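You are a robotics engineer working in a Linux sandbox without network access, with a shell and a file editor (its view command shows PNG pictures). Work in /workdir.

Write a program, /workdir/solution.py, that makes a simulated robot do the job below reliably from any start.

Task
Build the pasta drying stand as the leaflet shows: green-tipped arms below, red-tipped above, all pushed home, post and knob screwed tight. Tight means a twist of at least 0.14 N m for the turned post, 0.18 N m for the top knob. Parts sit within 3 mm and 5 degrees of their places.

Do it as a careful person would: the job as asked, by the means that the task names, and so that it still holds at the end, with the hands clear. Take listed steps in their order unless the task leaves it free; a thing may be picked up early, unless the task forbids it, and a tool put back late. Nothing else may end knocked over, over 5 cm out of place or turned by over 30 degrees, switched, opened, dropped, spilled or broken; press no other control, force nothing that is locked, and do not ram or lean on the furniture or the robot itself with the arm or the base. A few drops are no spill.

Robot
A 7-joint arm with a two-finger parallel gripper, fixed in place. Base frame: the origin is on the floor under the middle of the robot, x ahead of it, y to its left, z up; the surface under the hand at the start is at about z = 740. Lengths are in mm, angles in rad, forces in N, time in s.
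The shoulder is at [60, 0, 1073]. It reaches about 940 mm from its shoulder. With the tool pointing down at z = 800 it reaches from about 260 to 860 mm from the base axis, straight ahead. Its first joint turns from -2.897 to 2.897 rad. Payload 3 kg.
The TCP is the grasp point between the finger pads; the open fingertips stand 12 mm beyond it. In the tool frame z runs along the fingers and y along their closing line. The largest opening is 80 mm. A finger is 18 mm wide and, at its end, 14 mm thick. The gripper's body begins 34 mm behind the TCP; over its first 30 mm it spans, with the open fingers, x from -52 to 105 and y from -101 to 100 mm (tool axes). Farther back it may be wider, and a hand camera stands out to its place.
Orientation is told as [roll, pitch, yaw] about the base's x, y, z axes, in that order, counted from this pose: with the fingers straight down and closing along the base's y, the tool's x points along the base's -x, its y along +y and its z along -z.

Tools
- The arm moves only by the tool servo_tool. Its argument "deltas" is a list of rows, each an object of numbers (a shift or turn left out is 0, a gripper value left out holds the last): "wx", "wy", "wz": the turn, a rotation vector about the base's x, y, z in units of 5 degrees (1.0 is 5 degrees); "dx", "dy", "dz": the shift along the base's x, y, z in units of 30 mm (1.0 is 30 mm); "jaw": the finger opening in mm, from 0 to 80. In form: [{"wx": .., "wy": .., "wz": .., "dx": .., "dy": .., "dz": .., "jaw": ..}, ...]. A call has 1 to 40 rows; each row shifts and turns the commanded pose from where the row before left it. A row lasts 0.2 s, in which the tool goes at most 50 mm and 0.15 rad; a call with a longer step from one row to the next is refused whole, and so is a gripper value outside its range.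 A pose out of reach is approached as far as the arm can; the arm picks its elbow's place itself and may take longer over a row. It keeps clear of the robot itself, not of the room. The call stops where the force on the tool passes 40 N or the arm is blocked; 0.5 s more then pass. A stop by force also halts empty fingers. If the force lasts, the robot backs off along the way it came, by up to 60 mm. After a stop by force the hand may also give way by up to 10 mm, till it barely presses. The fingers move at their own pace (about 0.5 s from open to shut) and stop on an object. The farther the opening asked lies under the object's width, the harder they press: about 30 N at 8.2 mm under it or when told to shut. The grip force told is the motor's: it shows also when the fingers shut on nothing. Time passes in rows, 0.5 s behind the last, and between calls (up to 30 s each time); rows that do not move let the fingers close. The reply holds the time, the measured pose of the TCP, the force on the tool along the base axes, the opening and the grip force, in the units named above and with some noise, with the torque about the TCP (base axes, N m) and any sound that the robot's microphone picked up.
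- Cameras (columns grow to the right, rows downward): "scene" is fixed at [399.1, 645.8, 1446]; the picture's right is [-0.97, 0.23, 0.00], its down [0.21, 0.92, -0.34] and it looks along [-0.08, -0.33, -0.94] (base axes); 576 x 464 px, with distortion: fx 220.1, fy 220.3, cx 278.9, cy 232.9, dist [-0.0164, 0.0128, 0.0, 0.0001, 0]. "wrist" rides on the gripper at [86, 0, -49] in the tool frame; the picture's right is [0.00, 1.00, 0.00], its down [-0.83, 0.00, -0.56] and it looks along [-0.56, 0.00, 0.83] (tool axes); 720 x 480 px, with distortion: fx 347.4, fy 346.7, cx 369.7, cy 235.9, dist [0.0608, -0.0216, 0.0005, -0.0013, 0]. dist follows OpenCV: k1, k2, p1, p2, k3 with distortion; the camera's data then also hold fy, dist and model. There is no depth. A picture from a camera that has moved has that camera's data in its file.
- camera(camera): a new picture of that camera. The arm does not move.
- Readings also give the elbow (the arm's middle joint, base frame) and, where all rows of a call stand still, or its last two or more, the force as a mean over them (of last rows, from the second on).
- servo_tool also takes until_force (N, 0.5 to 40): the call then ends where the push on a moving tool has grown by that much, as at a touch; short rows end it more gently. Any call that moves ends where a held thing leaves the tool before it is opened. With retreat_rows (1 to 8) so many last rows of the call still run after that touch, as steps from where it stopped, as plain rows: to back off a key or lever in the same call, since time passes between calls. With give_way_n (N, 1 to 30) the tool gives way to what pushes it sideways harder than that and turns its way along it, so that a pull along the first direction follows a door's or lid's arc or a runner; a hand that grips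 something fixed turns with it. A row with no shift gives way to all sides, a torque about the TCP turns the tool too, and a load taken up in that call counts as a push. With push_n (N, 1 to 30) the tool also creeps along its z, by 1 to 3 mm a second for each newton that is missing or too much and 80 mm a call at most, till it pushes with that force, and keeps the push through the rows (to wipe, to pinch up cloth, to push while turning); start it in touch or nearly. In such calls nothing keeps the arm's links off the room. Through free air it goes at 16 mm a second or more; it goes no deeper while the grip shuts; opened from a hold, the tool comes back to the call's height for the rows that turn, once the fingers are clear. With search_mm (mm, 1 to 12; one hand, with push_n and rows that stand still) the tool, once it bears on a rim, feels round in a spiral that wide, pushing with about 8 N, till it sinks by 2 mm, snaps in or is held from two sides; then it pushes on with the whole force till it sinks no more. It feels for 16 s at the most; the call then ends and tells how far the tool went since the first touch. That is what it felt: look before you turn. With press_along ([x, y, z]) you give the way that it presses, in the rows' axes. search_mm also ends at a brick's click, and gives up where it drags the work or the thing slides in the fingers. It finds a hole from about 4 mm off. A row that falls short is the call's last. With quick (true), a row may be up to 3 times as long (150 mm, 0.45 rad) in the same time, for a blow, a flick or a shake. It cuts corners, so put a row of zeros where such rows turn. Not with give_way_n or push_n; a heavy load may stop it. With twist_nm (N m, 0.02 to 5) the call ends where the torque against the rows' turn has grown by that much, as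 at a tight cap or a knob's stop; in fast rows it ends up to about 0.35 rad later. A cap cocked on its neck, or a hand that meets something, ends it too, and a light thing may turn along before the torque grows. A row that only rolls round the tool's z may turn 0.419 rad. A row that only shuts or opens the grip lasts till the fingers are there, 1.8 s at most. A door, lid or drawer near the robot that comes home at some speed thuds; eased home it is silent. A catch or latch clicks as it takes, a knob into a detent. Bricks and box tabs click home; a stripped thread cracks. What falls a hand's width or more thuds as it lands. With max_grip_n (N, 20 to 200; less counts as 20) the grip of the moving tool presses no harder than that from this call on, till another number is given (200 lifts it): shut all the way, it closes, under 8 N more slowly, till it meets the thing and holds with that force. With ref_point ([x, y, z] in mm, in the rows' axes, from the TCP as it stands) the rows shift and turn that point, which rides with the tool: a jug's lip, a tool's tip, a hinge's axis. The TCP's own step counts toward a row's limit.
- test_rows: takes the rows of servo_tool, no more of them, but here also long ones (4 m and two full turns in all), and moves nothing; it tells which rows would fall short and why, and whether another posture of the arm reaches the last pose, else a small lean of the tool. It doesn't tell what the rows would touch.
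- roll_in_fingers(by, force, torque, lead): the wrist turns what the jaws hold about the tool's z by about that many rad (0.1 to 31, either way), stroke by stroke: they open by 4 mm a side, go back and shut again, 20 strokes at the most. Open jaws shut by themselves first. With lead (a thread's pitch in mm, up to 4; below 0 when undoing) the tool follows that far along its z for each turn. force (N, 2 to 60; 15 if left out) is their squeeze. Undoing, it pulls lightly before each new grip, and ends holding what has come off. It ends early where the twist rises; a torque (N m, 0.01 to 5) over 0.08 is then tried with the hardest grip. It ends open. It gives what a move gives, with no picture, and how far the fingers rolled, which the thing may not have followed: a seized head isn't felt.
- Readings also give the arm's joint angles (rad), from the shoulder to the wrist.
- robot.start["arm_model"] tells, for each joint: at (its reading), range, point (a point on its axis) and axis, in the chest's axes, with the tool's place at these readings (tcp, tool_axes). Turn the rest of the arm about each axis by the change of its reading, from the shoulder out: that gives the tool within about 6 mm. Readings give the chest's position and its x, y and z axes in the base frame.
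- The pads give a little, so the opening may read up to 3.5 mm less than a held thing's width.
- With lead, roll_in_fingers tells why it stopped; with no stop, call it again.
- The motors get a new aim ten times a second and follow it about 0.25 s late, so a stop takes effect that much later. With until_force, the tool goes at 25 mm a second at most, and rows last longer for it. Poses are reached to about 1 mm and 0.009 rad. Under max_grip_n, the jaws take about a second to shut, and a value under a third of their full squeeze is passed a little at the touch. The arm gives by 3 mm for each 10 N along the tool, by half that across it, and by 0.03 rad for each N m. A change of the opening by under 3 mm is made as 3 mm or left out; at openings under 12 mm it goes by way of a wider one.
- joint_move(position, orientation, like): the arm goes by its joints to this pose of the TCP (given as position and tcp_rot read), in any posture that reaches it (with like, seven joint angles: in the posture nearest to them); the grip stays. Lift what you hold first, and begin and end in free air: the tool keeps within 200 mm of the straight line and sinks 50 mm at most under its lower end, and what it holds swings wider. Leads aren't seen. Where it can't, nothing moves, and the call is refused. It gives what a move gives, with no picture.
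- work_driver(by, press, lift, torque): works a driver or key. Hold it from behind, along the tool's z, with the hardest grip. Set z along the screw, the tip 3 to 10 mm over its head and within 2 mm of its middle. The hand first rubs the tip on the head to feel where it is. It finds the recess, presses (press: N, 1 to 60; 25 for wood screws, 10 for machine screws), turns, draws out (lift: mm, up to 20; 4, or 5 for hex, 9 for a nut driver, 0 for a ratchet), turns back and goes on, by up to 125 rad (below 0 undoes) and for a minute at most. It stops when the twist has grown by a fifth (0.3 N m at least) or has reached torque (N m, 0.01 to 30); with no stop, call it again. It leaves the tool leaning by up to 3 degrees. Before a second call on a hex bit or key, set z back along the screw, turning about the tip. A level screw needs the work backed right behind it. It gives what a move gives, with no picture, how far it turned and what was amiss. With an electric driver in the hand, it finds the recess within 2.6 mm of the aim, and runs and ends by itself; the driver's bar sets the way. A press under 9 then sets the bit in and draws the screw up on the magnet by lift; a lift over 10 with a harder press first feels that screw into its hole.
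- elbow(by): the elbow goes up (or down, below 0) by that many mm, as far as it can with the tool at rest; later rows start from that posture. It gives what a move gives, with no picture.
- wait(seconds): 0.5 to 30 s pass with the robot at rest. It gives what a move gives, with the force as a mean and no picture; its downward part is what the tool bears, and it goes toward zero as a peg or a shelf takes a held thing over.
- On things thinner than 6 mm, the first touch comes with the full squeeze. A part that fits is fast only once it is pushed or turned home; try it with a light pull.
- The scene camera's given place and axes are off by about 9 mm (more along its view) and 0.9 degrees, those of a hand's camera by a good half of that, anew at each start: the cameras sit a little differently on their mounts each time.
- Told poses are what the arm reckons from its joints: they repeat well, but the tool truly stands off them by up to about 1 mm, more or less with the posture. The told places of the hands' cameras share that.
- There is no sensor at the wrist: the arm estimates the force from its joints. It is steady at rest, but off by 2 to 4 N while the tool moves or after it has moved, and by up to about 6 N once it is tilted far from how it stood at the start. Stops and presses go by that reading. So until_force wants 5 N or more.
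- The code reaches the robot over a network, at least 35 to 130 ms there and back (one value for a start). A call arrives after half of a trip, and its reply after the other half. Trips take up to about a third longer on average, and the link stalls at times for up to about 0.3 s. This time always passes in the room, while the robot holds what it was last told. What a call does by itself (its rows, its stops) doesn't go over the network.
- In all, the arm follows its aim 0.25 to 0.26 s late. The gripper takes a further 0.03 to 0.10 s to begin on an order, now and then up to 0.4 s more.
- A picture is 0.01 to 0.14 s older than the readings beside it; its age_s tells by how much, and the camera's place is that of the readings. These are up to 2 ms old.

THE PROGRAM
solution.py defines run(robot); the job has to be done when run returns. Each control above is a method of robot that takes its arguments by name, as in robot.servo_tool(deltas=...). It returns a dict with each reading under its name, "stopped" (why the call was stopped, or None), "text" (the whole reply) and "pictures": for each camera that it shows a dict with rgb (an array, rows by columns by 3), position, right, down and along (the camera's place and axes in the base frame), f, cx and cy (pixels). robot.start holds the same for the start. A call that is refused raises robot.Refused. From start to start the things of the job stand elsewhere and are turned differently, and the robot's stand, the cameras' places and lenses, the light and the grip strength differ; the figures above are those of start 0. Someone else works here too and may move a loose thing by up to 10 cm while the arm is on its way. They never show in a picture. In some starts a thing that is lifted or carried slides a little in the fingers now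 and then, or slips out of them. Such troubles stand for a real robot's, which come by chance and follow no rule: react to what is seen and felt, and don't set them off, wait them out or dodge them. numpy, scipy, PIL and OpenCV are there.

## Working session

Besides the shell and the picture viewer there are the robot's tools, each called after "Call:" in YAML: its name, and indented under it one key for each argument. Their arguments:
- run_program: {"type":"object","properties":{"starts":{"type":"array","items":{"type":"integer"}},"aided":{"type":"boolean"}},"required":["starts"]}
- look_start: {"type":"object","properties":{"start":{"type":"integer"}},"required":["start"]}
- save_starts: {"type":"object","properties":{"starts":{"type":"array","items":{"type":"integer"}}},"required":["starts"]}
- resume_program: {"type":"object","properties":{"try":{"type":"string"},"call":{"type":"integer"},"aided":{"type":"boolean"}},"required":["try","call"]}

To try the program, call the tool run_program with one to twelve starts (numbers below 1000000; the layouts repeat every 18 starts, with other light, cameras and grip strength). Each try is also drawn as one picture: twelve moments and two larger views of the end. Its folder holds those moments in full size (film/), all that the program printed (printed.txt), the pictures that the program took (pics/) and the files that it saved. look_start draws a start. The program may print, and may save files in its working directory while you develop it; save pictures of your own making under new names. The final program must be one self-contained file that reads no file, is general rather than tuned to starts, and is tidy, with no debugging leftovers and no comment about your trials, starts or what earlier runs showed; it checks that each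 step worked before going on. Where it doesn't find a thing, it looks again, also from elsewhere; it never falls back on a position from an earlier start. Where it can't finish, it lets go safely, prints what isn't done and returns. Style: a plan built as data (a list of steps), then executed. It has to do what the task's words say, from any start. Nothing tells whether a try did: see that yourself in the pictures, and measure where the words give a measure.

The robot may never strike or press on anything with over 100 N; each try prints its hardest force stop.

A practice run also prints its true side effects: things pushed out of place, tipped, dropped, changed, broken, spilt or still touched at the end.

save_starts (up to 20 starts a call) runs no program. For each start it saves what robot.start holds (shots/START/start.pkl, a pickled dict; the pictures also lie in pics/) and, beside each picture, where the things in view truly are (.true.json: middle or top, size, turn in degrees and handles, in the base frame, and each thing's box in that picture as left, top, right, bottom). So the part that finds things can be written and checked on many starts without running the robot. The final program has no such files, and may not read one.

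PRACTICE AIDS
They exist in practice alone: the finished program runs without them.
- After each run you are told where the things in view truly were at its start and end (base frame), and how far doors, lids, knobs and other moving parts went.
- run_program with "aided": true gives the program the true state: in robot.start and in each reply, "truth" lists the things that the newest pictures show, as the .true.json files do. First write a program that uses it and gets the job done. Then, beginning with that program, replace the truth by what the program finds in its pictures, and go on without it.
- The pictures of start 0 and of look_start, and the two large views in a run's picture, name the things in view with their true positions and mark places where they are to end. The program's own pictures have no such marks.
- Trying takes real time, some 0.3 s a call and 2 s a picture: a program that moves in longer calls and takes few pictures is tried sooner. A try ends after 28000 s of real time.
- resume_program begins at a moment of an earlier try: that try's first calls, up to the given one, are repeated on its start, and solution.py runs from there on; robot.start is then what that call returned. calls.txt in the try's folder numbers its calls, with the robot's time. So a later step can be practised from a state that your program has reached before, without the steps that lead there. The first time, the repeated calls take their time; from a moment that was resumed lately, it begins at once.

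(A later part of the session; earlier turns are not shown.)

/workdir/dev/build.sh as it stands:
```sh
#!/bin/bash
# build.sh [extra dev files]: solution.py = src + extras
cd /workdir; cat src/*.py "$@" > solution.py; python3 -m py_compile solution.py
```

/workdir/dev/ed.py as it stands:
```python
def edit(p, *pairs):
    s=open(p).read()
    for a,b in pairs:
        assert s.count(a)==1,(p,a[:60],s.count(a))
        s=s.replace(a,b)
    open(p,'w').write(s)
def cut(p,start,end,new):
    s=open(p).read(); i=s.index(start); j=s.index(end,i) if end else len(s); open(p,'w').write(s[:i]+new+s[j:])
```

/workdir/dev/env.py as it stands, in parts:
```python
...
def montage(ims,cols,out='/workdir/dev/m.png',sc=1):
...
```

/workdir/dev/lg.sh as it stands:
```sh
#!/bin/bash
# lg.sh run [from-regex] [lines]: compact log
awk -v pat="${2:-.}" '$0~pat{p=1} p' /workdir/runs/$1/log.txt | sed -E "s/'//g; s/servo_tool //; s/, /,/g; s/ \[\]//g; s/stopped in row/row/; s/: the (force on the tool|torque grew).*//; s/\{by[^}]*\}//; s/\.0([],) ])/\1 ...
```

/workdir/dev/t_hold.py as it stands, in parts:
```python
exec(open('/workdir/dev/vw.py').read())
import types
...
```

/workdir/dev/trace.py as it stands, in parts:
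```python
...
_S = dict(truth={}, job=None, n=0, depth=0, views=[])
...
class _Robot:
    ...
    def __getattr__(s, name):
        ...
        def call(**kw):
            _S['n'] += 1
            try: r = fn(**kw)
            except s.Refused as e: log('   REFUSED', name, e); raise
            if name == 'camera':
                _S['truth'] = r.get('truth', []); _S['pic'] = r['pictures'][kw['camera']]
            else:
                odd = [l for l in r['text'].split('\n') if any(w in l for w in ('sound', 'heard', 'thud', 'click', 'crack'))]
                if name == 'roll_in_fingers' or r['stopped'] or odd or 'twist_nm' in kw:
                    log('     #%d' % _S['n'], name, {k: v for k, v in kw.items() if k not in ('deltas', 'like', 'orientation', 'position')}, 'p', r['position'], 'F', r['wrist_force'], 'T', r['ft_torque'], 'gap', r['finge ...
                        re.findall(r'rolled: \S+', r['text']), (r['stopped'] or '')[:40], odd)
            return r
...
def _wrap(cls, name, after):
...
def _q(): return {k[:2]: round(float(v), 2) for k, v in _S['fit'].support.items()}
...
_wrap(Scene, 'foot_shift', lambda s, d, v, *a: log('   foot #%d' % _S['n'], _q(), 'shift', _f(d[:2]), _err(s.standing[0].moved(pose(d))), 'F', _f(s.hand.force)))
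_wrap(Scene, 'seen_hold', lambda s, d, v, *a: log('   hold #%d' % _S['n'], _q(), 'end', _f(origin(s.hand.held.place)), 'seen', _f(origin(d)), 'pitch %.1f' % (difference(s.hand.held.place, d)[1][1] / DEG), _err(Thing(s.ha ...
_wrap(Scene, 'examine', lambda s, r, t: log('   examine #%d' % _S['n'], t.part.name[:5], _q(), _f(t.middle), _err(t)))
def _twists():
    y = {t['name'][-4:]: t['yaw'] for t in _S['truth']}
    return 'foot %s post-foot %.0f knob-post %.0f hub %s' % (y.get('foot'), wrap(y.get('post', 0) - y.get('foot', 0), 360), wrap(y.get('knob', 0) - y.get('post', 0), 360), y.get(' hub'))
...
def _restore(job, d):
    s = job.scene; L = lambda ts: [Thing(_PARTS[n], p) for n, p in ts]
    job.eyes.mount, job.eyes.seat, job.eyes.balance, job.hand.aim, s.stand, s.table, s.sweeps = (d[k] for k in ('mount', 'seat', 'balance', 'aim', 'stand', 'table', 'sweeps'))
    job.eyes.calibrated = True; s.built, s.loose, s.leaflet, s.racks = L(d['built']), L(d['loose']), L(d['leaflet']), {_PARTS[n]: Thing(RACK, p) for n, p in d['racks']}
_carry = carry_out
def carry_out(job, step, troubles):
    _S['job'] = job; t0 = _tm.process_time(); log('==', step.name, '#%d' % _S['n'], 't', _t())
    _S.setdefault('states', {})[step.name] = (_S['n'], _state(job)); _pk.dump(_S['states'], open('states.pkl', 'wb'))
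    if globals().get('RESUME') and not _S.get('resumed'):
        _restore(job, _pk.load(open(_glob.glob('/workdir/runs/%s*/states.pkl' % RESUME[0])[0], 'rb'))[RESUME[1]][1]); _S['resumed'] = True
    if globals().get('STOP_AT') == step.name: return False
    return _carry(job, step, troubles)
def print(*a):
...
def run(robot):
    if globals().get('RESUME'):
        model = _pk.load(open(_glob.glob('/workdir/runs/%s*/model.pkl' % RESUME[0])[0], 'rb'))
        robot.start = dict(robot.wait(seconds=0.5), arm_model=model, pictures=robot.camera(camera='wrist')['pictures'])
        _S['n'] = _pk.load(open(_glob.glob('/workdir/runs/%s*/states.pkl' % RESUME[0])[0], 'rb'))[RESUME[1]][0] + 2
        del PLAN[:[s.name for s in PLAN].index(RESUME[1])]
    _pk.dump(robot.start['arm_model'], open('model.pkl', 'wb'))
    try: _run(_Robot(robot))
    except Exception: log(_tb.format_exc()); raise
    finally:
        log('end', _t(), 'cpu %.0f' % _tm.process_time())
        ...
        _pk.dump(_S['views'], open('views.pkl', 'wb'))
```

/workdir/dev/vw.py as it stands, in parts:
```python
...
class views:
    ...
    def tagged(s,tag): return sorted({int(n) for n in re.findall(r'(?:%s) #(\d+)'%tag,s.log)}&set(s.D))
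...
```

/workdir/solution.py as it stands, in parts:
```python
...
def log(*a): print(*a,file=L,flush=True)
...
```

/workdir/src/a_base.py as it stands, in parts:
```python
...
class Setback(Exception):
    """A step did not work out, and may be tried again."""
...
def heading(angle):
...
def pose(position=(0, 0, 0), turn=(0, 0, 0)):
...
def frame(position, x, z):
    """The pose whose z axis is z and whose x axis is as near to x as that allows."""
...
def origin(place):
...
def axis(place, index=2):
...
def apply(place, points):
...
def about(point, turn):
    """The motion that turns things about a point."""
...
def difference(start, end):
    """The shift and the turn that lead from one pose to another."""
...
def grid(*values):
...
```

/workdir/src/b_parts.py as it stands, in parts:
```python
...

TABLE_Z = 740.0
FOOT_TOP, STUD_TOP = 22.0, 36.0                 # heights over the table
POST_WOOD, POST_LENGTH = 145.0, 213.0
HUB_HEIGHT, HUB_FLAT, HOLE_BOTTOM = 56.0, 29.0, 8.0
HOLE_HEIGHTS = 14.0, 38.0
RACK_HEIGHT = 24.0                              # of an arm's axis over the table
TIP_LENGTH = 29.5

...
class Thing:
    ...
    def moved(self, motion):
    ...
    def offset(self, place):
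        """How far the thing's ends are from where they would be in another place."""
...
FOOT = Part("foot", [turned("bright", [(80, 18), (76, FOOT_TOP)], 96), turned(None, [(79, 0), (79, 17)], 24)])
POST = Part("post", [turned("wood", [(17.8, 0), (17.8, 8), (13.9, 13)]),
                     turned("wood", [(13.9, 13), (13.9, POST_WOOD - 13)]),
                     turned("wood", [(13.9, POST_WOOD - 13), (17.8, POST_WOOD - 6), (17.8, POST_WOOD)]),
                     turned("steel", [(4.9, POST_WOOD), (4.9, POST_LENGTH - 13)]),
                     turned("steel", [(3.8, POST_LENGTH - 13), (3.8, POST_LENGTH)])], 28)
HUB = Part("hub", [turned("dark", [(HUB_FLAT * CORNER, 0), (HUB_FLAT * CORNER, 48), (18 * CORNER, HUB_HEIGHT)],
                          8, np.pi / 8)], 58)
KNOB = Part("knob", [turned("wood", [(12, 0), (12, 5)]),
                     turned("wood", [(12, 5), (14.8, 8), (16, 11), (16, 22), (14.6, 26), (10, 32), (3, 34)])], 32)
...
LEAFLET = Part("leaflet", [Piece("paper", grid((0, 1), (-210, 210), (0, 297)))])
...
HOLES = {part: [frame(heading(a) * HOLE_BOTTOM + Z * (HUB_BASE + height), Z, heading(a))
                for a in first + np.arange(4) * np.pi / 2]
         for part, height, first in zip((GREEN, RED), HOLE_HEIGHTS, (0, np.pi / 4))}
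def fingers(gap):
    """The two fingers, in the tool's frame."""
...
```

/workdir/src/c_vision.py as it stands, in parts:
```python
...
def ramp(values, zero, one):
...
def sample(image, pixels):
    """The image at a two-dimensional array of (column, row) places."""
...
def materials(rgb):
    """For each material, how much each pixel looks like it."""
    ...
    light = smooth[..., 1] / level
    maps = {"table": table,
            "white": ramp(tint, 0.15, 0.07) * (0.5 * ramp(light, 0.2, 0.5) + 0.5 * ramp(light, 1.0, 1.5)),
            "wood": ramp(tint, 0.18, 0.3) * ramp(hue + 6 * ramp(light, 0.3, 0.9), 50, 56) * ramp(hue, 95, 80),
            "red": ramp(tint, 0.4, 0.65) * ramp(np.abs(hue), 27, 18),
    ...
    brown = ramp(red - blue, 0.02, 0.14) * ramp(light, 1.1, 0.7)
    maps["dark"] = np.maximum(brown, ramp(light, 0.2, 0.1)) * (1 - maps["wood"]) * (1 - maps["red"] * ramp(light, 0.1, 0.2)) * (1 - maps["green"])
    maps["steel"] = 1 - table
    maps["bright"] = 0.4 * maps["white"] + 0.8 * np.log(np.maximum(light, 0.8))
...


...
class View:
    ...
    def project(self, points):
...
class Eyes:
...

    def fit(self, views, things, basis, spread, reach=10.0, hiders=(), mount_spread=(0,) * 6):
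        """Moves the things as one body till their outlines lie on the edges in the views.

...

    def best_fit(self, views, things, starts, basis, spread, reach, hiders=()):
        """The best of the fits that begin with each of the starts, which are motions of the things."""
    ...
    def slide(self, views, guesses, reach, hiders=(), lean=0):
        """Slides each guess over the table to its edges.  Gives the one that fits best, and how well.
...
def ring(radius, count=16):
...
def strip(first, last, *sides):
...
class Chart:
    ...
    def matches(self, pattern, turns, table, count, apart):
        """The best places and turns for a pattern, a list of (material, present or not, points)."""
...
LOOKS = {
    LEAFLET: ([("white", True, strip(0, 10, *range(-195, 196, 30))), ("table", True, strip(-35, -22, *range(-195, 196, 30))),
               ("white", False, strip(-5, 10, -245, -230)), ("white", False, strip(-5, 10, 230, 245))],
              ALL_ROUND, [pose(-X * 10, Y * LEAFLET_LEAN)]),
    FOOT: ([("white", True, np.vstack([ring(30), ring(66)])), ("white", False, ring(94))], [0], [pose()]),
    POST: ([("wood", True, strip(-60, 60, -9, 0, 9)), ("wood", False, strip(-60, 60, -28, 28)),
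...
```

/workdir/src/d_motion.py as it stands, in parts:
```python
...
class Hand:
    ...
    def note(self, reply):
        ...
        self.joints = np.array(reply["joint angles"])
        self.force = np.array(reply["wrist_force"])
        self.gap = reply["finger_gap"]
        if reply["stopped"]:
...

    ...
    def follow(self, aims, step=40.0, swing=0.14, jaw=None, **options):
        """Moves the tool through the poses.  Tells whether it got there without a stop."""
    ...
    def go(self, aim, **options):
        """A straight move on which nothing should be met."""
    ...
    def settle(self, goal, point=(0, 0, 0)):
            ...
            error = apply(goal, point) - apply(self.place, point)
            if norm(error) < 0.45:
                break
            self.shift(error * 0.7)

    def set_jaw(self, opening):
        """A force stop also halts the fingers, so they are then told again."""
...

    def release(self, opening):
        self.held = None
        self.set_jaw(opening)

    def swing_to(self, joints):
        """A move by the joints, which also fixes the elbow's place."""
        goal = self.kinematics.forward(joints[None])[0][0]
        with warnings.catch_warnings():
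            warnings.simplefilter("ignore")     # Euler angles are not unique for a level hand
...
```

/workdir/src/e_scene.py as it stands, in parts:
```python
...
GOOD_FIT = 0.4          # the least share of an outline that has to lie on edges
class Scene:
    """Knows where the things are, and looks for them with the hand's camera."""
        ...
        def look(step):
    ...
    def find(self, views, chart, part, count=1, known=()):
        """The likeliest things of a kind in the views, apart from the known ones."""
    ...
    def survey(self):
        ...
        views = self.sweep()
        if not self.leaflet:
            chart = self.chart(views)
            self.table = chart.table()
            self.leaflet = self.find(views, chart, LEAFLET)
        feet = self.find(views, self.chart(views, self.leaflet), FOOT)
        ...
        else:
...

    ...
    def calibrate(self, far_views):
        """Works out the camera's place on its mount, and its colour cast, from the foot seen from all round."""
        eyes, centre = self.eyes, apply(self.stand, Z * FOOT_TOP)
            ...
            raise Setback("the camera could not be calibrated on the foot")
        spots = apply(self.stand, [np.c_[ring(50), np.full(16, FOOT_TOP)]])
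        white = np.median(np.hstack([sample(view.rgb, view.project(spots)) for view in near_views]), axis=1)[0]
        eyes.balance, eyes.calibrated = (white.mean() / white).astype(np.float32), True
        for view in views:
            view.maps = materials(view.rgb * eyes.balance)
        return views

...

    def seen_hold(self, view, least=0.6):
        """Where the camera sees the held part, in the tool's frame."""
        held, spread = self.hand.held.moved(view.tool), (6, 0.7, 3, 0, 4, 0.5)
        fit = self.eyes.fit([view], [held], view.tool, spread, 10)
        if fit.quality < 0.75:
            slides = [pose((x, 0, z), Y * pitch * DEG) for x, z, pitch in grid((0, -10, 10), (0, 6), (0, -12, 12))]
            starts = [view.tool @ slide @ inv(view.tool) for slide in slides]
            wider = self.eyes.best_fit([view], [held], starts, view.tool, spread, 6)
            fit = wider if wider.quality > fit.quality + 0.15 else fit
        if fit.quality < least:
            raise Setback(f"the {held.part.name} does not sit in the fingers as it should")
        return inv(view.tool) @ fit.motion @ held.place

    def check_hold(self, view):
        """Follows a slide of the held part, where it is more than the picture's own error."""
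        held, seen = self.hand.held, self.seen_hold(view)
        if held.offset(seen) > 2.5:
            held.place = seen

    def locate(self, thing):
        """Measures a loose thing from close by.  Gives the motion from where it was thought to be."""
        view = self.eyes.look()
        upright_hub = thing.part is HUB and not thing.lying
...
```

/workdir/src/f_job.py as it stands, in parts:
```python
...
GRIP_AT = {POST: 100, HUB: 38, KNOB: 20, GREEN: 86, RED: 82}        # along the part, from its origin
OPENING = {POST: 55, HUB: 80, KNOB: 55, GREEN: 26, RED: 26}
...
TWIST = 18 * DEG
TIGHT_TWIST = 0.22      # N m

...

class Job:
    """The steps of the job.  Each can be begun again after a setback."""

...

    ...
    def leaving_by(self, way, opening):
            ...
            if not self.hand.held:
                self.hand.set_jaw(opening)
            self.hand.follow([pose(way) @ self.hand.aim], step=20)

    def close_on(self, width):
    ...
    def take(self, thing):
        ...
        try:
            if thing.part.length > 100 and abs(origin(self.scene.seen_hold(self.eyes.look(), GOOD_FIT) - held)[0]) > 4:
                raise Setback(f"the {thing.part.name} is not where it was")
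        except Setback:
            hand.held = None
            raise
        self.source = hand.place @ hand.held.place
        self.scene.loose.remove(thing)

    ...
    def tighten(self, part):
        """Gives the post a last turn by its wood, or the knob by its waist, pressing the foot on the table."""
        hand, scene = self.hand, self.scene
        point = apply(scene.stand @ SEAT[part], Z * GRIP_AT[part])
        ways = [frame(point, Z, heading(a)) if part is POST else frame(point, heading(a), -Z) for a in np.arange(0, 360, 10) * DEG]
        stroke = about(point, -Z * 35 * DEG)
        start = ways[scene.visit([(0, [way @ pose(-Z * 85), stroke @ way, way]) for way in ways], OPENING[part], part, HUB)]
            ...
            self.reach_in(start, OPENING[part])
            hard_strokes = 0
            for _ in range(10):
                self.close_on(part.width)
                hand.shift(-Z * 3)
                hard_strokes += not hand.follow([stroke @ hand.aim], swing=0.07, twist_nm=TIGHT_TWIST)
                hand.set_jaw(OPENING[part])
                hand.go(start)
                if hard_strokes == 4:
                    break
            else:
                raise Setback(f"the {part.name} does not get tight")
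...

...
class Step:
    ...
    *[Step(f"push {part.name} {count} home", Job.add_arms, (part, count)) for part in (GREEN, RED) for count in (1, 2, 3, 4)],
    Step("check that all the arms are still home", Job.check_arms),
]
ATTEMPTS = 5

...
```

```bash
cd /workdir && cat > dev/x.py <<'EOF'
exec(open('/workdir/dev/ed.py').read())
edit('src/c_vision.py',
('''    maps = {"table": table,
            "white": ramp(tint, 0.15, 0.07) * (0.5 * ramp(light, 0.2, 0.5) + 0.5 * ramp(light, 1.0, 1.5)),
''','''    pale = 0.5 * ramp(light, 0.2, 0.5) + 0.5 * ramp(light, 1.0, 1.5)
    maps = {"table": table,
            "white": ramp(tint, 0.15, 0.07) * pale,
            "paper": ramp(tint, 0.26, 0.16) * ramp(blue - red, 0.16, 0.05) * pale,
'''),
('''    maps["dark"] = np.maximum(brown, ramp(light, 0.2, 0.1)) * (1 - maps["wood"]) * (1 - maps["red"] * ramp(light, 0.1, 0.2)) * (1 - maps["green"])
''','''    coloured = (1 - maps["wood"]) * (1 - maps["red"] * ramp(light, 0.1, 0.2)) * (1 - maps["green"])
    maps["dark"] = np.maximum(brown, ramp(light, 0.2, 0.1)) * coloured
'''.replace('coloured','plain')),
('''    LEAFLET: ([("white", True, strip(0, 10, *range(-195, 196, 30))), ("table", True, strip(-35, -22, *range(-195, 196, 30))),
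               ("white", False, strip(-5, 10, -245, -230)), ("white", False, strip(-5, 10, 230, 245))],''',
'''    LEAFLET: ([("paper", True, strip(0, 10, *range(-195, 196, 30))),
               ("table", True, strip(-35, -22, *range(-195, 196, 30))),
               ("paper", False, strip(-5, 10, -245, -230)), ("paper", False, strip(-5, 10, 230, 245))],'''),
('''    def fit(self, views, things, basis,''','''    def set_balance(self, views):
        """Takes the camera's colour cast out of these and all later views, going by the table's colour."""
        table = np.vstack([view.rgb[view.maps["table"] > 0.5] for view in views])
        if len(table):
            balance = TABLE_COLOUR / np.median(table, axis=0)
            self.balance = (balance / balance.mean()).astype(np.float32)
            for view in views:
                view.maps = materials(view.rgb * self.balance)

    def fit(self, views, things, basis,'''))
edit('src/b_parts.py',('TABLE_Z = 740.0\n','TABLE_Z = 740.0\nTABLE_COLOUR = np.array([0.81, 1.0, 1.15])      # red, green and blue under white light\n'))
edit('src/e_scene.py',
('''        if not self.leaflet:
            chart = self.chart(views)
''','''        if not self.leaflet:
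            self.eyes.set_balance(views)
            chart = self.chart(views)
'''),
('''        spots = apply(self.stand, [np.c_[ring(50), np.full(16, FOOT_TOP)]])
        white = np.median(np.hstack([sample(view.rgb, view.project(spots)) for view in near_views]), axis=1)[0]
        eyes.balance, eyes.calibrated = (white.mean() / white).astype(np.float32), True
        for view in views:
            view.maps = materials(view.rgb * eyes.balance)
''','''        eyes.calibrated = True
'''),
("place on its mount, and its colour cast, from","place on its mount from"))
EOF
python3 dev/x.py
cat > dev/t_first.py <<'EOF'
exec(open('/workdir/dev/vw.py').read())
class H: pass
for r in sys.argv[1:]:
    V=views(r); ns=list(V); k=len(re.findall(r'\(',V.log.split('sweep')[1].split('\n')[0])); vs=[V[n] for n in ns[:k]]
    eyes=vs[0].eyes; eyes.mount=np.eye(4); eyes.balance=np.ones(3,np.float32)
    for v in vs: v.eyes=eyes; v.maps=materials(v.rgb)
    sc=Scene(H(),eyes); sc.hand.kinematics=H(); sc.hand.kinematics.shoulder=np.array([60,0,1073.])
    eyes.set_balance(vs); ch=sc.chart(vs); sc.table=ch.table()
    out=r+' bal %s'%eyes.balance.round(2)
    for part in (LEAFLET,FOOT):
        pat,turns,lies=LOOKS[part]
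        if part is FOOT: ch=sc.chart(vs,sc.leaflet)
        for place,turn,score in ch.matches(pat,turns,sc.table,3,100):
            th,q=eyes.slide(vs,[Thing(part,pose([*place,TABLE_Z],Z*turn)@l) for l in lies],25)
            out+=' | %s %.2f %.2f %s'%(part.name[:2],score,q,origin(th.place)[:2].round())
        if part is LEAFLET: sc.leaflet=sc.find(vs,ch,LEAFLET)
    f=sc.find(vs,ch,FOOT)
    if f:
        px=vs[0].project(apply(f[0].place,[np.c_[ring(50),np.full(16,22.)]])); w=np.median(sample(vs[0].rgb*eyes.balance,px),axis=1)[0]; out+=' white %s'%(w/w.mean()).round(3)
    print(out,flush=True)
EOF
timeout 500 python3 dev/t_first.py 028_start{0,1,4,5,8,9,10,11} 027_start{2,3,7}
```

```text
028_start0 bal [1. 1. 1.] | le 0.94 0.66 [482. 723.] | le 0.56 0.28 [440. 769.] | le 0.52 0.27 [533. 662.] | fo 1.00 0.74 [302. 509.] | fo 0.37 0.04 [454.  50.] | fo 0.35 0.06 [ 58. 416.] white [1.01 1.   1.  ]
028_start1 bal [0.98 0.99 1.03] | le 0.92 0.81 [554. 740.] | le 0.63 0.38 [608. 687.] | le 0.57 0.39 [498. 796.] | fo 1.00 0.88 [243. 574.] | fo 0.24 0.02 [ -8. 493.] white [0.99 1.   1.01]
028_start4 bal [0.99 1.01 1.  ] | le 1.00 0.82 [396. 672.] | le 0.70 0.23 [275. 899.] | le 0.59 0.37 [460. 600.] | fo 1.00 0.56 [244. 448.] | fo 0.32 0.08 [466. -27.] | fo 0.26 0.08 [-25. 428.] white [0.99 1.01 1.  ]
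028_start5 bal [0.92 1.01 1.07] | le 1.00 0.94 [428. 714.] | le 0.60 0.58 [504. 640.] | le 0.57 0.30 [700. 667.] | fo 1.00 0.68 [241. 549.] | fo 0.27 0.05 [  6. 435.] | fo 0.23 0.01 [375. 151.] white [0.98 1.01 1.01]
028_start8 bal [1.02 0.99 0.99] | le 1.00 0.53 [803. 198.] | le 0.59 0.38 [805. 120.] | le 0.57 0.37 [800. 264.] | fo 1.00 0.42 [455. 342.] | fo 0.40 0.12 [ 302. -385.] | fo 0.34 0.07 [264. 293.] white [1.01 1.   0.99]
028_start9 bal [0.95 1.   1.05] | le 0.78 0.61 [687. 568.] | le 0.55 0.16 [840. 432.] | le 0.50 0.34 [630. 622.] | fo 1.00 0.63 [320. 454.] | fo 0.22 0.02 [883.  52.] white [1.   0.99 1.  ]
028_start10 bal [0.99 1.02 0.99] | le 1.00 0.79 [502. 707.] | le 0.59 0.59 [421. 801.] | le 0.58 0.39 [556. 643.] | fo 1.00 0.67 [330. 363.] white [1. 1. 1.]
028_start11 bal [0.95 0.99 1.05] | le 0.99 0.52 [499. 658.] | le 0.58 0.23 [453. 711.] | le 0.56 0.17 [384. 852.] | fo 1.00 0.45 [267. 469.] | fo 0.35 0.07 [452.  23.] | fo 0.29 0.04 [ 95. 407.] white [1. 1. 1.]
027_start2 bal [1.03 1.01 0.96] | le 0.96 0.63 [494. 635.] | le 0.75 0.12 [383. 856.] | le 0.56 0.10 [600. 500.] | fo 1.00 0.52 [465. 498.] | fo 0.28 0.07 [537. -54.] | fo 0.28 0.15 [607. -40.] white [1.01 1.   0.98]
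027_start3 bal [0.97 1.   1.03] | le 0.99 0.67 [544. 737.] | le 0.61 0.33 [493. 796.] | le 0.55 0.17 [739. 633.] | fo 1.00 0.68 [241. 554.] | fo 0.31 0.06 [156. 397.] | fo 0.31 0.09 [ -7. 487.] white [1. 1. 1.]
027_start7 bal [0.98 1.01 1.01] | le 1.00 0.52 [374. 725.] | le 0.62 0.31 [426. 674.] | le 0.61 0.35 [321. 776.] | fo 1.00 0.76 [217. 414.] | fo 0.42 0.14 [527. -57.] | fo 0.22 0.06 [-105.  526.] white [1. 1. 1.]
```

```bash
cd /workdir && for r in 029 030 031 032; do echo $r; cut -c1-170 runs/${r}_start4/log.txt | sed -E 's/, /,/g' | head -14; done
```

```text
029
030
031
032cut: runs/029_start4/log.txt: No such file or directory
cut: runs/030_start4/log.txt: No such file or directory
cut: runs/031_start4/log.txt: No such file or directory
cut: runs/032_start4/log.txt: No such file or directory
```

```bash
cd /workdir && for r in 029 030 031 032; do echo $r; cut -c1-170 runs/${r}_start4/printed.txt | sed -E 's/, /,/g' | head -14; done; W=200 dev/lg.sh 028_start4 'slide the hub' 14
```

```text
029
start [239.8,441.9,945.8] [0.004,0.002,-3.005] F [1.2,-0.9,0.3] gap 57.8 23.7 stopped in row 5: the force on the tool changed by as much as was asked; the commanded
open [239.7,443.9,947.4] [0.005,0.004,-3.003] F [1.8,4.8,1.7] gap 78.5 0.1 None [('foot',[240.0,441.0,761.0],-16.0,2),(' hub',[241.0,434.0,938.0],8.0,2),
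up [239.6,443.2,962.8] [0.0,0.001,-3.006] F [1.5,4.1,-5.7] gap 78.7 0.0 None [('foot',[240.0,440.0,761.0],-16.0,2),(' hub',[241.0,433.0,953.0],8.0,2),('
up [240.6,442.2,980.8] [-0.002,0.001,-3.006] F [1.9,-0.8,-3.0] gap 79.7 0.0 None [('foot',[240.0,440.0,758.0],-16.0,0),(' hub',[240.0,440.0,935.0],5.0,0)
up [240.2,441.9,998.2] [0.002,0.001,-3.006] F [-0.1,-2.4,-2.0] gap 79.7 0.1 None [('foot',[240.0,440.0,758.0],-16.0,0),(' hub',[240.0,440.0,935.0],5.0,0)
up [240.3,441.7,1015.6] [0.002,0.001,-3.006] F [2.7,-0.1,-3.3] gap 79.7 0.1 None [('foot',[240.0,440.0,758.0],-16.0,0),(' hub',[240.0,440.0,935.0],5.0,0)
030
open64 [239.5,443.1,946.2] F [1.5,2.3,-1.5] gap 62.6 None [([240.0,441.0,936.0],1)]
down3 [239.5,444.0,945.8] F [0.3,4.3,4.9] gap 62.5 None [([240.0,442.0,935.0],1)]
open [239.1,446.3,946.7] F [-0.4,4.6,-1.2] gap 78.8 None [([241.0,437.0,937.0],2)]
up [240.1,442.8,952.2] F [1.1,4.4,-3.5] gap 79.0 None [([241.0,433.0,943.0],2)]
031
open [239.5,443.5,946.9] F [0.9,2.6,0.0] gap 70.6 None [([240.0,438.0,937.0],8.0,2)]
close [240.2,442.1,945.8] F [0.4,-1.3,-1.7] gap 57.8 None [([240.0,442.0,935.0],8.0,0)]
open [239.8,443.4,946.9] F [-1.9,3.5,-2.0] gap 70.7 None [([240.0,438.0,937.0],8.0,2)]
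yaw+ [239.5,443.5,946.9] F [-0.3,4.3,-0.2] gap 70.6 None [([241.0,438.0,937.0],18.0,1)]
yaw- [240.2,443.3,947.0] F [1.8,5.2,-1.0] gap 70.7 None [([241.0,437.0,937.0],8.0,1)]
pitch [240.3,442.0,945.5] F [0.6,-1.6,-1.4] gap 71.8 None [([237.0,438.0,935.0],8.0,0)]
quick open [240.5,441.2,945.6] F [1.3,0.3,-1.8] gap 79.7 None [([237.0,438.0,935.0],8.0,0)]
032
0 778.4 58.0 moved [0. 0. 0.] 79.9
0 778.4 58.0 moved [0. 0. 0.] 79.9
0.5 778.7 58.0 moved [0. 0. 0.] 79.9
1.0 779.6 58.0 moved [0. 0. 0.] 79.9
-0.5 777.8 58.0 moved [0. 1. 0.] 79.9
-1.0 777.0 58.0 moved [0. 0. 0.] 79.9
-1.5 777.1 58.0 moved [0. 0. 0.] 79.9
-2.0 776.0 58.0 moved [ 0.  0. -1.] 79.9
4.0 782.6 58.0 moved [ 0.  0. -1.] 79.9
4.5 782.3 58.0 moved [ 0.  0. -1.] 79.9
5.0 783.1 58.0 moved [0. 0. 0.] 79.9
5.5 784.0 57.8 moved [0. 0. 0.] 79.7
6.0 784.1 57.8 moved [0. 0. 0.] 79.7
6.5 784.5 57.8 moved [ 1.  1. -1.] 79.7
== slide the hub onto the pin #118 t 275.9
 locate #120 hub {da:0.69} moved [0.4,0,0] err [1.2,-0.8,0] yaw -44.9 tilt 0.0/0
 hold #135 {da:0.74} end [0.6,-0,38.7] seen [-0.3,-0.3,39.1] pitch 0.3 err [0.6,-0,-1.1] yaw 44.9 tilt 0.6/1 gap 57.8 23.2
 foot #135 {br:0.95} shift [0.2,0.1] err [0.7,0.2,0] tilt 0.0/0 F [1.8,-0.7,-1.7]
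 #144 {until_force:6} p [240,442.1,945.9] F [1.2,-0.9,0.3] T [-0.16,-0.06,0.05] gap 57.8 row 5
 #148 {} p [239.2,441.9,1109] F [1.1,-0.3,-3.4] T [-0.33,-0.13,-0.19] gap 79.7  [heard:thud,thud]
 #149 joint_move {} p [113.2,469.7,1071.9] F [1.8,0.1,-2.6] T [-0.13,0.33,-0.07] gap 79.7  [heard:thud]
 stand 3 {st:0.52,br:1,da:0.02,wo:1.0} [240.8,440.1] err [-659.2,431.1,906] yaw 33.2 tilt 0.0/90
 inspect [0.6,0.7,-0.5] foot -16 post-foot 26 knob-post 152 hub -171.0
 x confirm_top #154 {da:0.02}
!! #154 Setback in slide the hub onto the pin:the hub is not on the stand
 sweep [(56,0.65),(88,0.42),(25,0.45)]
 stand 3 {st:0.65,br:1,wo:1.0} [240.8,440.2] err [0.8,0.2,-0.5] tilt 0.0/0
 inspect  foot -16 post-foot 26 knob-post 152 hub -171.0
```

```bash
cd /workdir && W=200 dev/lg.sh 028_start1 'push green-tipped arm 4' 8; cat > dev/x.py <<'EOF'
exec(open('/workdir/dev/vw.py').read())
V=views('028_start1'); ns=[n for n in V if 359<n<374]; print(ns)
ims=[]
for n in ns[:2]:
    v=V[n]; print(n,v.tool.round(2),[(t['centre'],t['yaw']) for t in v.d['truth'] if 'green' in t['name']])
    ims.append(v.rgb.astype(np.uint8))
montage(ims,2,sc=.9)
EOF
timeout 100 python3 dev/x.py; sed -n '360,372p' runs/028_start1/calls.txt
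```

```text
== push green 4 home #359 t 768.5
 locate #361 green {gr:1,wo:0.98} moved [-0.9,0.9,0] err [0.4,-0.1,0] yaw -0.1 tilt 90.0/90
 #370 {} p [123.4,819.5,765.1] F [0.1,-3.1,3] T [0.26,-0.34,-0.15] gap 10.8 row 1
 hold #372 {gr:0.92,wo:0.82} end [-87.5,0,1.8] seen [-86.5,0.2,-0.8] pitch -1.2 err [-0.1,0.2,1.2] yaw 0.1 tilt 91.3/90 gap 10.5 39.7
 hold #380 {gr:0.99,wo:0.93} end [-87.5,0,1.8] seen [-86.6,0.1,1.6] pitch -0.3 err [0.5,0.2,-0] yaw -0.5 tilt 90.3/90 gap 10.5 40.3
 foot #380 {br:0.97} shift [-0,0.2] err [-0.3,0.4,0] tilt 0.0/0 F [-0.7,0.3,2.7]
 hold #384 {gr:0.99,wo:0.93} end [-87.5,0,1.8] seen [-86.4,0,1.6] pitch -0.3 err [0.3,0.2,0.3] yaw -0.2 tilt 90.2/90 gap 10.5 39.7
 foot #384 {br:0.99} shift [0.2,0.1] err [-0.1,0.5,0] tilt 0.0/0 F [-3.4,2,1.8]
[361, 372]
361 [[  0.71   0.68  -0.17 136.65]
 [  0.71  -0.69   0.17 804.15]
 [ -0.    -0.24  -0.97 846.93]
 [  0.     0.     0.     1.  ]] [([121.0, 819.0, 764.0], -45.0), ([312.0, 625.0, 921.0], -33.0), ([213.0, 469.0, 921.0], 147.0), ([341.0, 497.0, 921.0], -122.0)]
372 [[  0.71   0.68  -0.17 123.18]
 [  0.7   -0.69   0.17 820.12]
 [ -0.    -0.24  -0.97 766.36]
 [  0.     0.     0.     1.  ]] [([122.0, 819.0, 764.0], -45.0), ([312.0, 625.0, 921.0], -33.0), ([213.0, 469.0, 921.0], 147.0), ([341.0, 497.0, 921.0], -122.0)]
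360 770.6 s joint_move
361 770.7 s camera
362 771.9 s servo_tool
363 775.2 s servo_tool
364 775.9 s servo_tool
365 776.7 s servo_tool
366 777.4 s servo_tool
367 778.2 s servo_tool
368 778.9 s servo_tool
369 779.6 s servo_tool
370 780.5 s servo_tool
371 781.5 s servo_tool
372 781.5 s camera
```

View /workdir/dev/m.png

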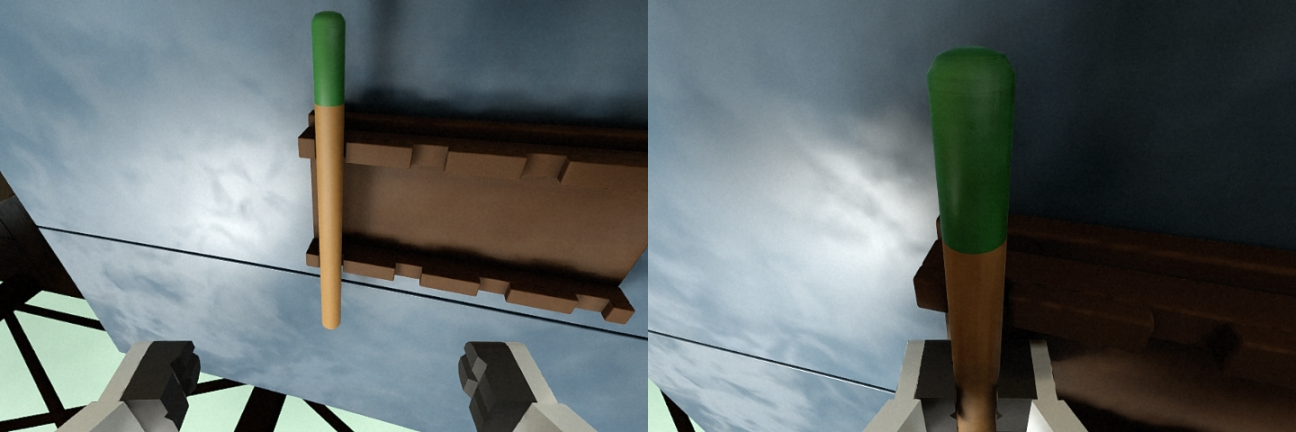

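```bash
cd /workdir && cat > dev/x.py <<'EOF'
exec(open('/workdir/dev/ed.py').read())
edit('src/b_parts.py',
('RACK_HEIGHT = 24.0                              # of an arm\'s axis over the table\n','RACK_PLATE, RACK_HEIGHT = 8.0, 24.0             # a rack\'s base and its arms\' axes, over the table\n'))
edit('src/d_motion.py',
('''        self.force = np.array(reply["wrist_force"])
''','''        self.force, self.torque = np.array(reply["wrist_force"]), np.array(reply["ft_torque"])
'''),
('''            if norm(error) < 0.45:
                break
''','''            if norm(error) < 0.45 or norm(origin(self.aim) - origin(goal)) > 2.5:
                break
'''),
('''    def release(self, opening):
        self.held = None
        self.set_jaw(opening)
''','''    def release(self, opening):
        """Lets go.  A pad that clings keeps the fingers short of the opening, and is rocked free."""
        self.held = None
        self.set_jaw(opening)
        for tilt in (3, 4, 5):
            if opening - self.gap > 1.05:
                self.follow([self.aim @ pose(turn=Y * side * tilt * DEG) for side in (1, -1, 0)])
'''))
cut('src/e_scene.py','    def seen_hold(','    def locate(','''    def seen_hold(self, view, least=0.6):
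        """Where the camera sees the held part, in the tool's frame; None if it cannot be made out."""
        held = self.hand.held.moved(view.tool)
        stages = ((0, [(0, 0, 0)], 10), (0, grid((0, -12, 12, -24, 24), (0, -6, 6), (0,)), 6),
                  (4, grid((0, -12, 12), (0, 6), (0, -12, 12)), 6))
        best = Fit(np.eye(4), {})
        for pitch_spread, slides, reach in stages:      # a slide of the part is likelier than a swing
            starts = [view.tool @ pose((x, 0, z), Y * pitch * DEG) @ inv(view.tool) for x, z, pitch in slides]
            fit = self.eyes.best_fit([view], [held], starts, view.tool, (6, 0.7, 3, 0, pitch_spread, 0.5), reach)
            best = fit if fit.quality > best.quality + 0.12 else best
            if best.quality > 0.75:
                break
        return inv(view.tool) @ best.motion @ held.place if best.quality > least else None

    def check_hold(self, view):
        """Follows a slide of the held part, where it is more than the picture's own error."""
        held, seen = self.hand.held, self.seen_hold(view)
        if seen is not None and held.offset(seen) > 2.5:
            shift, turn = difference(held.place, seen)
            held.place = seen if norm(turn) > 1.5 * DEG else pose(shift * (np.abs(shift) > 2)) @ held.place

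''')
cut('src/f_job.py','TIGHT_TWIST =','class Job','''TIGHT = {POST: 0.14, KNOB: 0.18}        # N m
MOST_TWIST = 0.6                        # N m


def grips(thing):
    """The ways to take a thing from above, each with a cost."""
    part = thing.part
    point, line = apply(thing.place, Z * GRIP_AT[part]), axis(thing.place)
    if thing.lying:
        squares, rolls = [frame(point, line, np.cross(line, np.cross(line, Z)))], (0, -7, 7, -14, 14)
    else:
        turns = np.arange(0, 360, 45 if part is HUB else 15) * DEG
        squares, rolls = [frame(point, thing.place[:3, :3] @ heading(turn), -Z) for turn in turns], (0,)
    floor = TABLE_Z + (RACK_PLATE if part in HOLES and point[2] > TABLE_Z + 15 else 2)
    corners = np.vstack([piece.points for piece in fingers(OPENING[part]).pieces])
    for square, roll, pitch in itertools.product(squares, rolls, (0, 6, -6, 15, -15)):
        grip = square @ pose(turn=X * roll * DEG) @ pose(turn=Y * pitch * DEG)
        rise = max(floor - apply(grip, corners)[:, 2].min(), 0)
        yield abs(roll) / 3 + abs(pitch) + rise / 2, pose(Z * rise) @ grip


''')
edit('src/f_job.py',
('''                self.hand.set_jaw(opening)
            self.hand.follow([pose(way)''','''                self.hand.release(opening)
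            self.hand.follow([pose(way)'''),
('''        try:
            if thing.part.length > 100 and abs(origin(self.scene.seen_hold(self.eyes.look(), GOOD_FIT) - held)[0]) > 4:
                raise Setback(f"the {thing.part.name} is not where it was")
        except Setback:
            hand.held = None
            raise
''','''        if thing.part.length > 100:
            seen = self.scene.seen_hold(self.eyes.look(), GOOD_FIT)
            if seen is None or abs(origin(seen - held)[0]) > 4:
                hand.held = None
                raise Setback(f"the {thing.part.name} is not where it was")
'''),
('''        """Gives the post a last turn by its wood, or the knob by its waist, pressing the foot on the table."""''',
'''        """Gives the post a last turn by its wood, or the knob by its waist, pressing the foot on the table.

        The twist that a stroke has reached is what the wrist loses as the fingers open."""'''),
('stroke = about(point, -Z * 35 * DEG)','stroke = about(point, -Z * 13 * DEG)'),
('''            hard_strokes = 0
            for _ in range(10):
                self.close_on(part.width)
                hand.shift(-Z * 3)
                hard_strokes += not hand.follow([stroke @ hand.aim], swing=0.07, twist_nm=TIGHT_TWIST)
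                hand.set_jaw(OPENING[part])
                hand.go(start)
                if hard_strokes == 4:
                    break
''','''            tight_strokes = 0
            for _ in range(12):
                self.close_on(part.width)
                hand.shift(-Z * 3)
                stopped = not hand.follow([stroke @ hand.aim], swing=0.05, twist_nm=MOST_TWIST)
                wound = hand.torque[2]
                hand.release(OPENING[part])
                tight_strokes += stopped or wound - hand.torque[2] > TIGHT[part]
                hand.go(start)
                if tight_strokes == 3:
                    break
'''),
('''    Step("check that all the arms''','''    Step("check that the post and the knob are still tight", Job.tighten, (KNOB,)),
    Step("check that all the arms'''),
('ATTEMPTS = 5','ATTEMPTS = 7'))
edit('dev/trace.py',
("""lambda s, d, v, *a: log('   hold #%d' % _S['n'], _q(), 'end',""","""lambda s, d, v, *a: log('   hold #%d' % _S['n'], _q(), 'none') if d is None else log('   hold #%d' % _S['n'], _q(), 'end',"""),
("if name == 'roll_in_fingers' or r['stopped'] or odd or 'twist_nm' in kw:","""if _S.pop('tw', None) is not None: log('     twist #%d %.2f' % (_S['n'], _S['twv'] - r['ft_torque'][2]), 'F', _S['twF'], 'gap', r['finger_gap'])
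                if 'twist_nm' in kw: _S.update(tw=1, twv=r['ft_torque'][2], twF=r['wrist_force'])
                if name == 'roll_in_fingers' or r['stopped'] or odd:"""),
("_glob.glob('/workdir/runs/%s*/states.pkl' % RESUME[0])[0], 'rb'))[RESUME[1]][1]","_glob.glob('/workdir/runs/%s/states.pkl' % RESUME[0])[0], 'rb'))[RESUME[1]][1]"),
("'/workdir/runs/%s*/model.pkl'","'/workdir/runs/%s/model.pkl'"),
("'/workdir/runs/%s*/states.pkl' % RESUME[0])[0], 'rb'))[RESUME[1]][0]","'/workdir/runs/%s/states.pkl' % RESUME[0])[0], 'rb'))[RESUME[1]][0]"),
("def _twists():","""_wrap(Hand, 'release', lambda s, r, o: o - s.gap > 1.05 and log('   short open #%d' % _S['n'], o, s.gap))
def _twists():"""))
EOF
python3 dev/x.py; cat dev/t_hold.py
```

```text
exec(open('/workdir/dev/vw.py').read())
import types
for run in sys.argv[1:]:
    V=views(run); out=[]
    for n in V.tagged('hold|seen_hold|foot'):
        v=V[n]
        if not v.held: continue
        sc=scene_of(v); sc.hand=types.SimpleNamespace(held=v.held)
        q=[0]; fit=v.eyes.fit
        def spy(*a,**k):
            f=fit(*a,**k); q[0]=max(q[0],f.quality); return f
        v.eyes.fit=spy
        seen=sc.seen_hold(v,0); d=origin(seen)-origin(v.held.place)
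        out.append('%d%s %s q%.2f off%.1f'%(n,'c' if origin(v.tool)[2]<800 else '',v.held.part.name[:3],q[0],v.held.offset(seen))+(' %s p%.0f'%(np.round(d).astype(int),difference(v.held.place,seen)[1][1]/DEG) if v.held.offset(seen)>2.5 else ''))
    print(run,' | '.join(out))
```

```bash
cd /workdir && cat > dev/x.py <<'EOF'
exec(open('/workdir/dev/vw.py').read())
for run in sys.argv[1:]:
    V=views(run); out=[]
    for n in V.tagged('hold|seen_hold')[:14]:
        v=V[n]
        if not v.held: continue
        held=v.held.moved(v.tool); s='%d %s'%(n,v.held.part.name[:3])
        if run=='028_start0' and n in (35,87): held=Thing(POST,v.tool@frame((-120,0,-4),-Z,X))
        for ps in (0,4):
            f=v.eyes.fit([v],[held],v.tool,(6,.7,3,0,ps,.5),10); seen=inv(v.tool)@f.motion@held.place
            d,t=difference(v.held.place,seen); s+=' q%.2f (%.1f,%.1f)'%(f.quality,d[0],d[2])+(' p%.1f'%(t[1]/DEG) if ps else '')
        out.append(s)
    print(run,' | '.join(out),flush=True)
EOF
timeout 500 python3 dev/x.py 028_start{0,1,4,8,10}
```

```text
028_start0 28 pos q0.75 (0.1,0.6) q0.75 (0.1,1.2) p0.3 | 35 pos q0.90 (-20.8,-7.4) q0.87 (-21.8,-2.7) p1.6 | 87 pos q0.86 (1.6,-6.3) q0.84 (1.1,-4.1) p-1.4 | 220 hub q0.78 (-2.4,2.8) q0.79 (-2.4,2.6) p-0.6
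028_start1 33 pos q0.71 (0.2,0.2) q0.39 (-3.4,-6.7) p-4.2 | 40 pos q0.98 (0.2,0.1) q0.98 (0.1,1.4) p0.5 | 134 hub q0.62 (0.4,0.6) q0.62 (0.4,0.6) p-0.0 | 161 kno q0.59 (0.4,1.2) q0.61 (0.3,1.2) p-0.0 | 265 gre q0.95 (1.1,-0.1) q0.95 (1.1,-0.2) p-0.0 | 272 gre q0.92 (0.8,0.4) q0.92 (0.8,-1.3) p-0.6 | 281 gre q0.86 (0.8,0.5) q0.85 (0.9,-1.1) p-0.7 | 301 gre q0.95 (0.6,0.1) q0.95 (0.6,-0.6) p-0.3 | 308 gre q0.94 (0.5,0.3) q0.95 (0.5,-0.3) p-0.3 | 317 gre q0.95 (0.7,0.5) q0.95 (0.7,-0.7) p-0.5 | 336 gre q0.94 (0.7,-0.3) q0.94 (0.6,-0.3) p-0.0 | 343 gre q0.95 (0.4,0.1) q0.94 (0.4,-0.1) p-0.0 | 352 gre q0.95 (0.4,0.1) q0.95 (0.4,-0.3) p-0.2 | 372 gre q0.88 (0.9,0.4) q0.87 (1.0,-2.6) p-1.2
028_start4 30 pos q0.87 (0.2,-0.1) q0.87 (0.1,1.4) p0.6 | 37 pos q0.91 (0.3,-0.2) q0.89 (0.1,1.5) p0.6 | 135 hub q0.74 (-0.9,0.2) q0.74 (-0.9,0.5) p0.3
028_start8 34 pos q0.80 (0.3,0.8) q0.81 (0.2,1.5) p0.3 | 41 pos q0.79 (0.4,0.8) q0.78 (0.3,1.6) p0.3 | 140 hub q0.17 (1.3,7.6) q0.20 (-4.1,6.4) p1.4 | 160 hub q0.51 (-1.7,2.3) q0.51 (-1.7,2.3) p-0.0 | 193 hub q0.16 (1.2,7.2) q0.12 (4.6,3.1) p2.1 | 231 hub q0.18 (1.8,6.9) q0.17 (2.8,6.7) p2.5 | 271 hub q0.17 (3.2,2.6) q0.19 (4.0,2.3) p1.6
028_start10 34 pos q0.92 (0.2,-0.0) q0.92 (0.1,1.0) p0.4 | 41 pos q0.86 (0.2,-0.0) q0.84 (0.1,1.2) p0.5 | 163 hub q0.52 (-1.1,3.1) q0.56 (-2.2,3.9) p-1.9 | 202 hub q0.54 (-1.9,3.1) q0.55 (-2.9,3.6) p-2.0 | 239 hub q0.52 (-1.3,3.4) q0.54 (-2.4,4.1) p-1.9 | 276 hub q0.52 (1.4,-0.0) q0.50 (-2.6,5.9) p-0.3
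```

```bash
cd /workdir && cat > dev/x.py <<'EOF'
exec(open('/workdir/dev/ed.py').read())
edit('src/e_scene.py',
('''        if seen is not None and held.offset(seen) > 2.5:
            shift, turn = difference(held.place, seen)
            held.place = seen if norm(turn) > 1.5 * DEG else pose(shift * (np.abs(shift) > 2)) @ held.place
''','''        if seen is not None:
            shift, turn = difference(held.place, seen)
            is_clear = np.abs(shift) > (4 if held.part is HUB else 2)
            held.place = seen if norm(turn) > 3 * DEG else pose(shift * is_clear) @ held.place
'''))
edit('dev/t_hold.py',("seen=sc.seen_hold(v,0); d=","seen=sc.seen_hold(v)\n        if seen is None: out.append('%d none q%.2f'%(n,q[0])); continue\n        d="))
EOF
python3 dev/x.py; timeout 550 python3 dev/t_hold.py 028_start{0,4,8,10} 027_start{2,7,8}
```

```text
028_start0 28c pos q0.75 off0.7 | 35 pos q0.89 off22.1 [-21  -1  -7] p-0 | 87 pos q0.85 off0.9 | 220 hub q0.78 off3.7 [-2  0  3] p0
028_start4 30c pos q0.87 off0.6 | 37 pos q0.91 off0.5 | 135 hub q0.74 off0.9
028_start8 34c pos q0.80 off0.9 | 41 pos q0.79 off0.9 | 140 none q0.21 | 160 none q0.53 | 193 none q0.21 | 231 none q0.23 | 271 none q0.24
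028_start10 34c pos q0.92 off1.3 | 41 pos q0.86 off1.2 | 163 none q0.61 | 202 none q0.64 | 239 none q0.56 | 276 none q0.53
027_start2 26c pos q0.76 off1.1 | 33 pos q0.96 off1.1 | 121 none q0.56 | 163 none q0.60
027_start7 31c pos q0.82 off1.5 | 38 pos q0.86 off1.5 | 120c hub q0.95 off1.1 | 126 hub q0.91 off1.0 | 149 none q0.26 | 166 kno q0.90 off1.2 | 268c gre q0.95 off0.3 | 276 gre q0.95 off0.6 | 284 gre q0.94 off1.3 | 300c gre q0.94 off0.7 | 307 gre q0.95 off1.0 | 311 gre q0.95 off1.0 | 326c gre q0.95 off0.3 | 333 gre q0.94 off0.6 | 337 gre q0.95 off0.8 | 356c gre q0.84 off0.6 | 363 gre q0.92 off1.1 | 371 gre q0.99 off18.3 [  9   0 -15] p-11
027_start8 34 none q0.21
```

```bash
cd /workdir && dev/build.sh dev/hooks.py dev/trace.py && cp -r src bak/src_034
```

```text
(no output)
```

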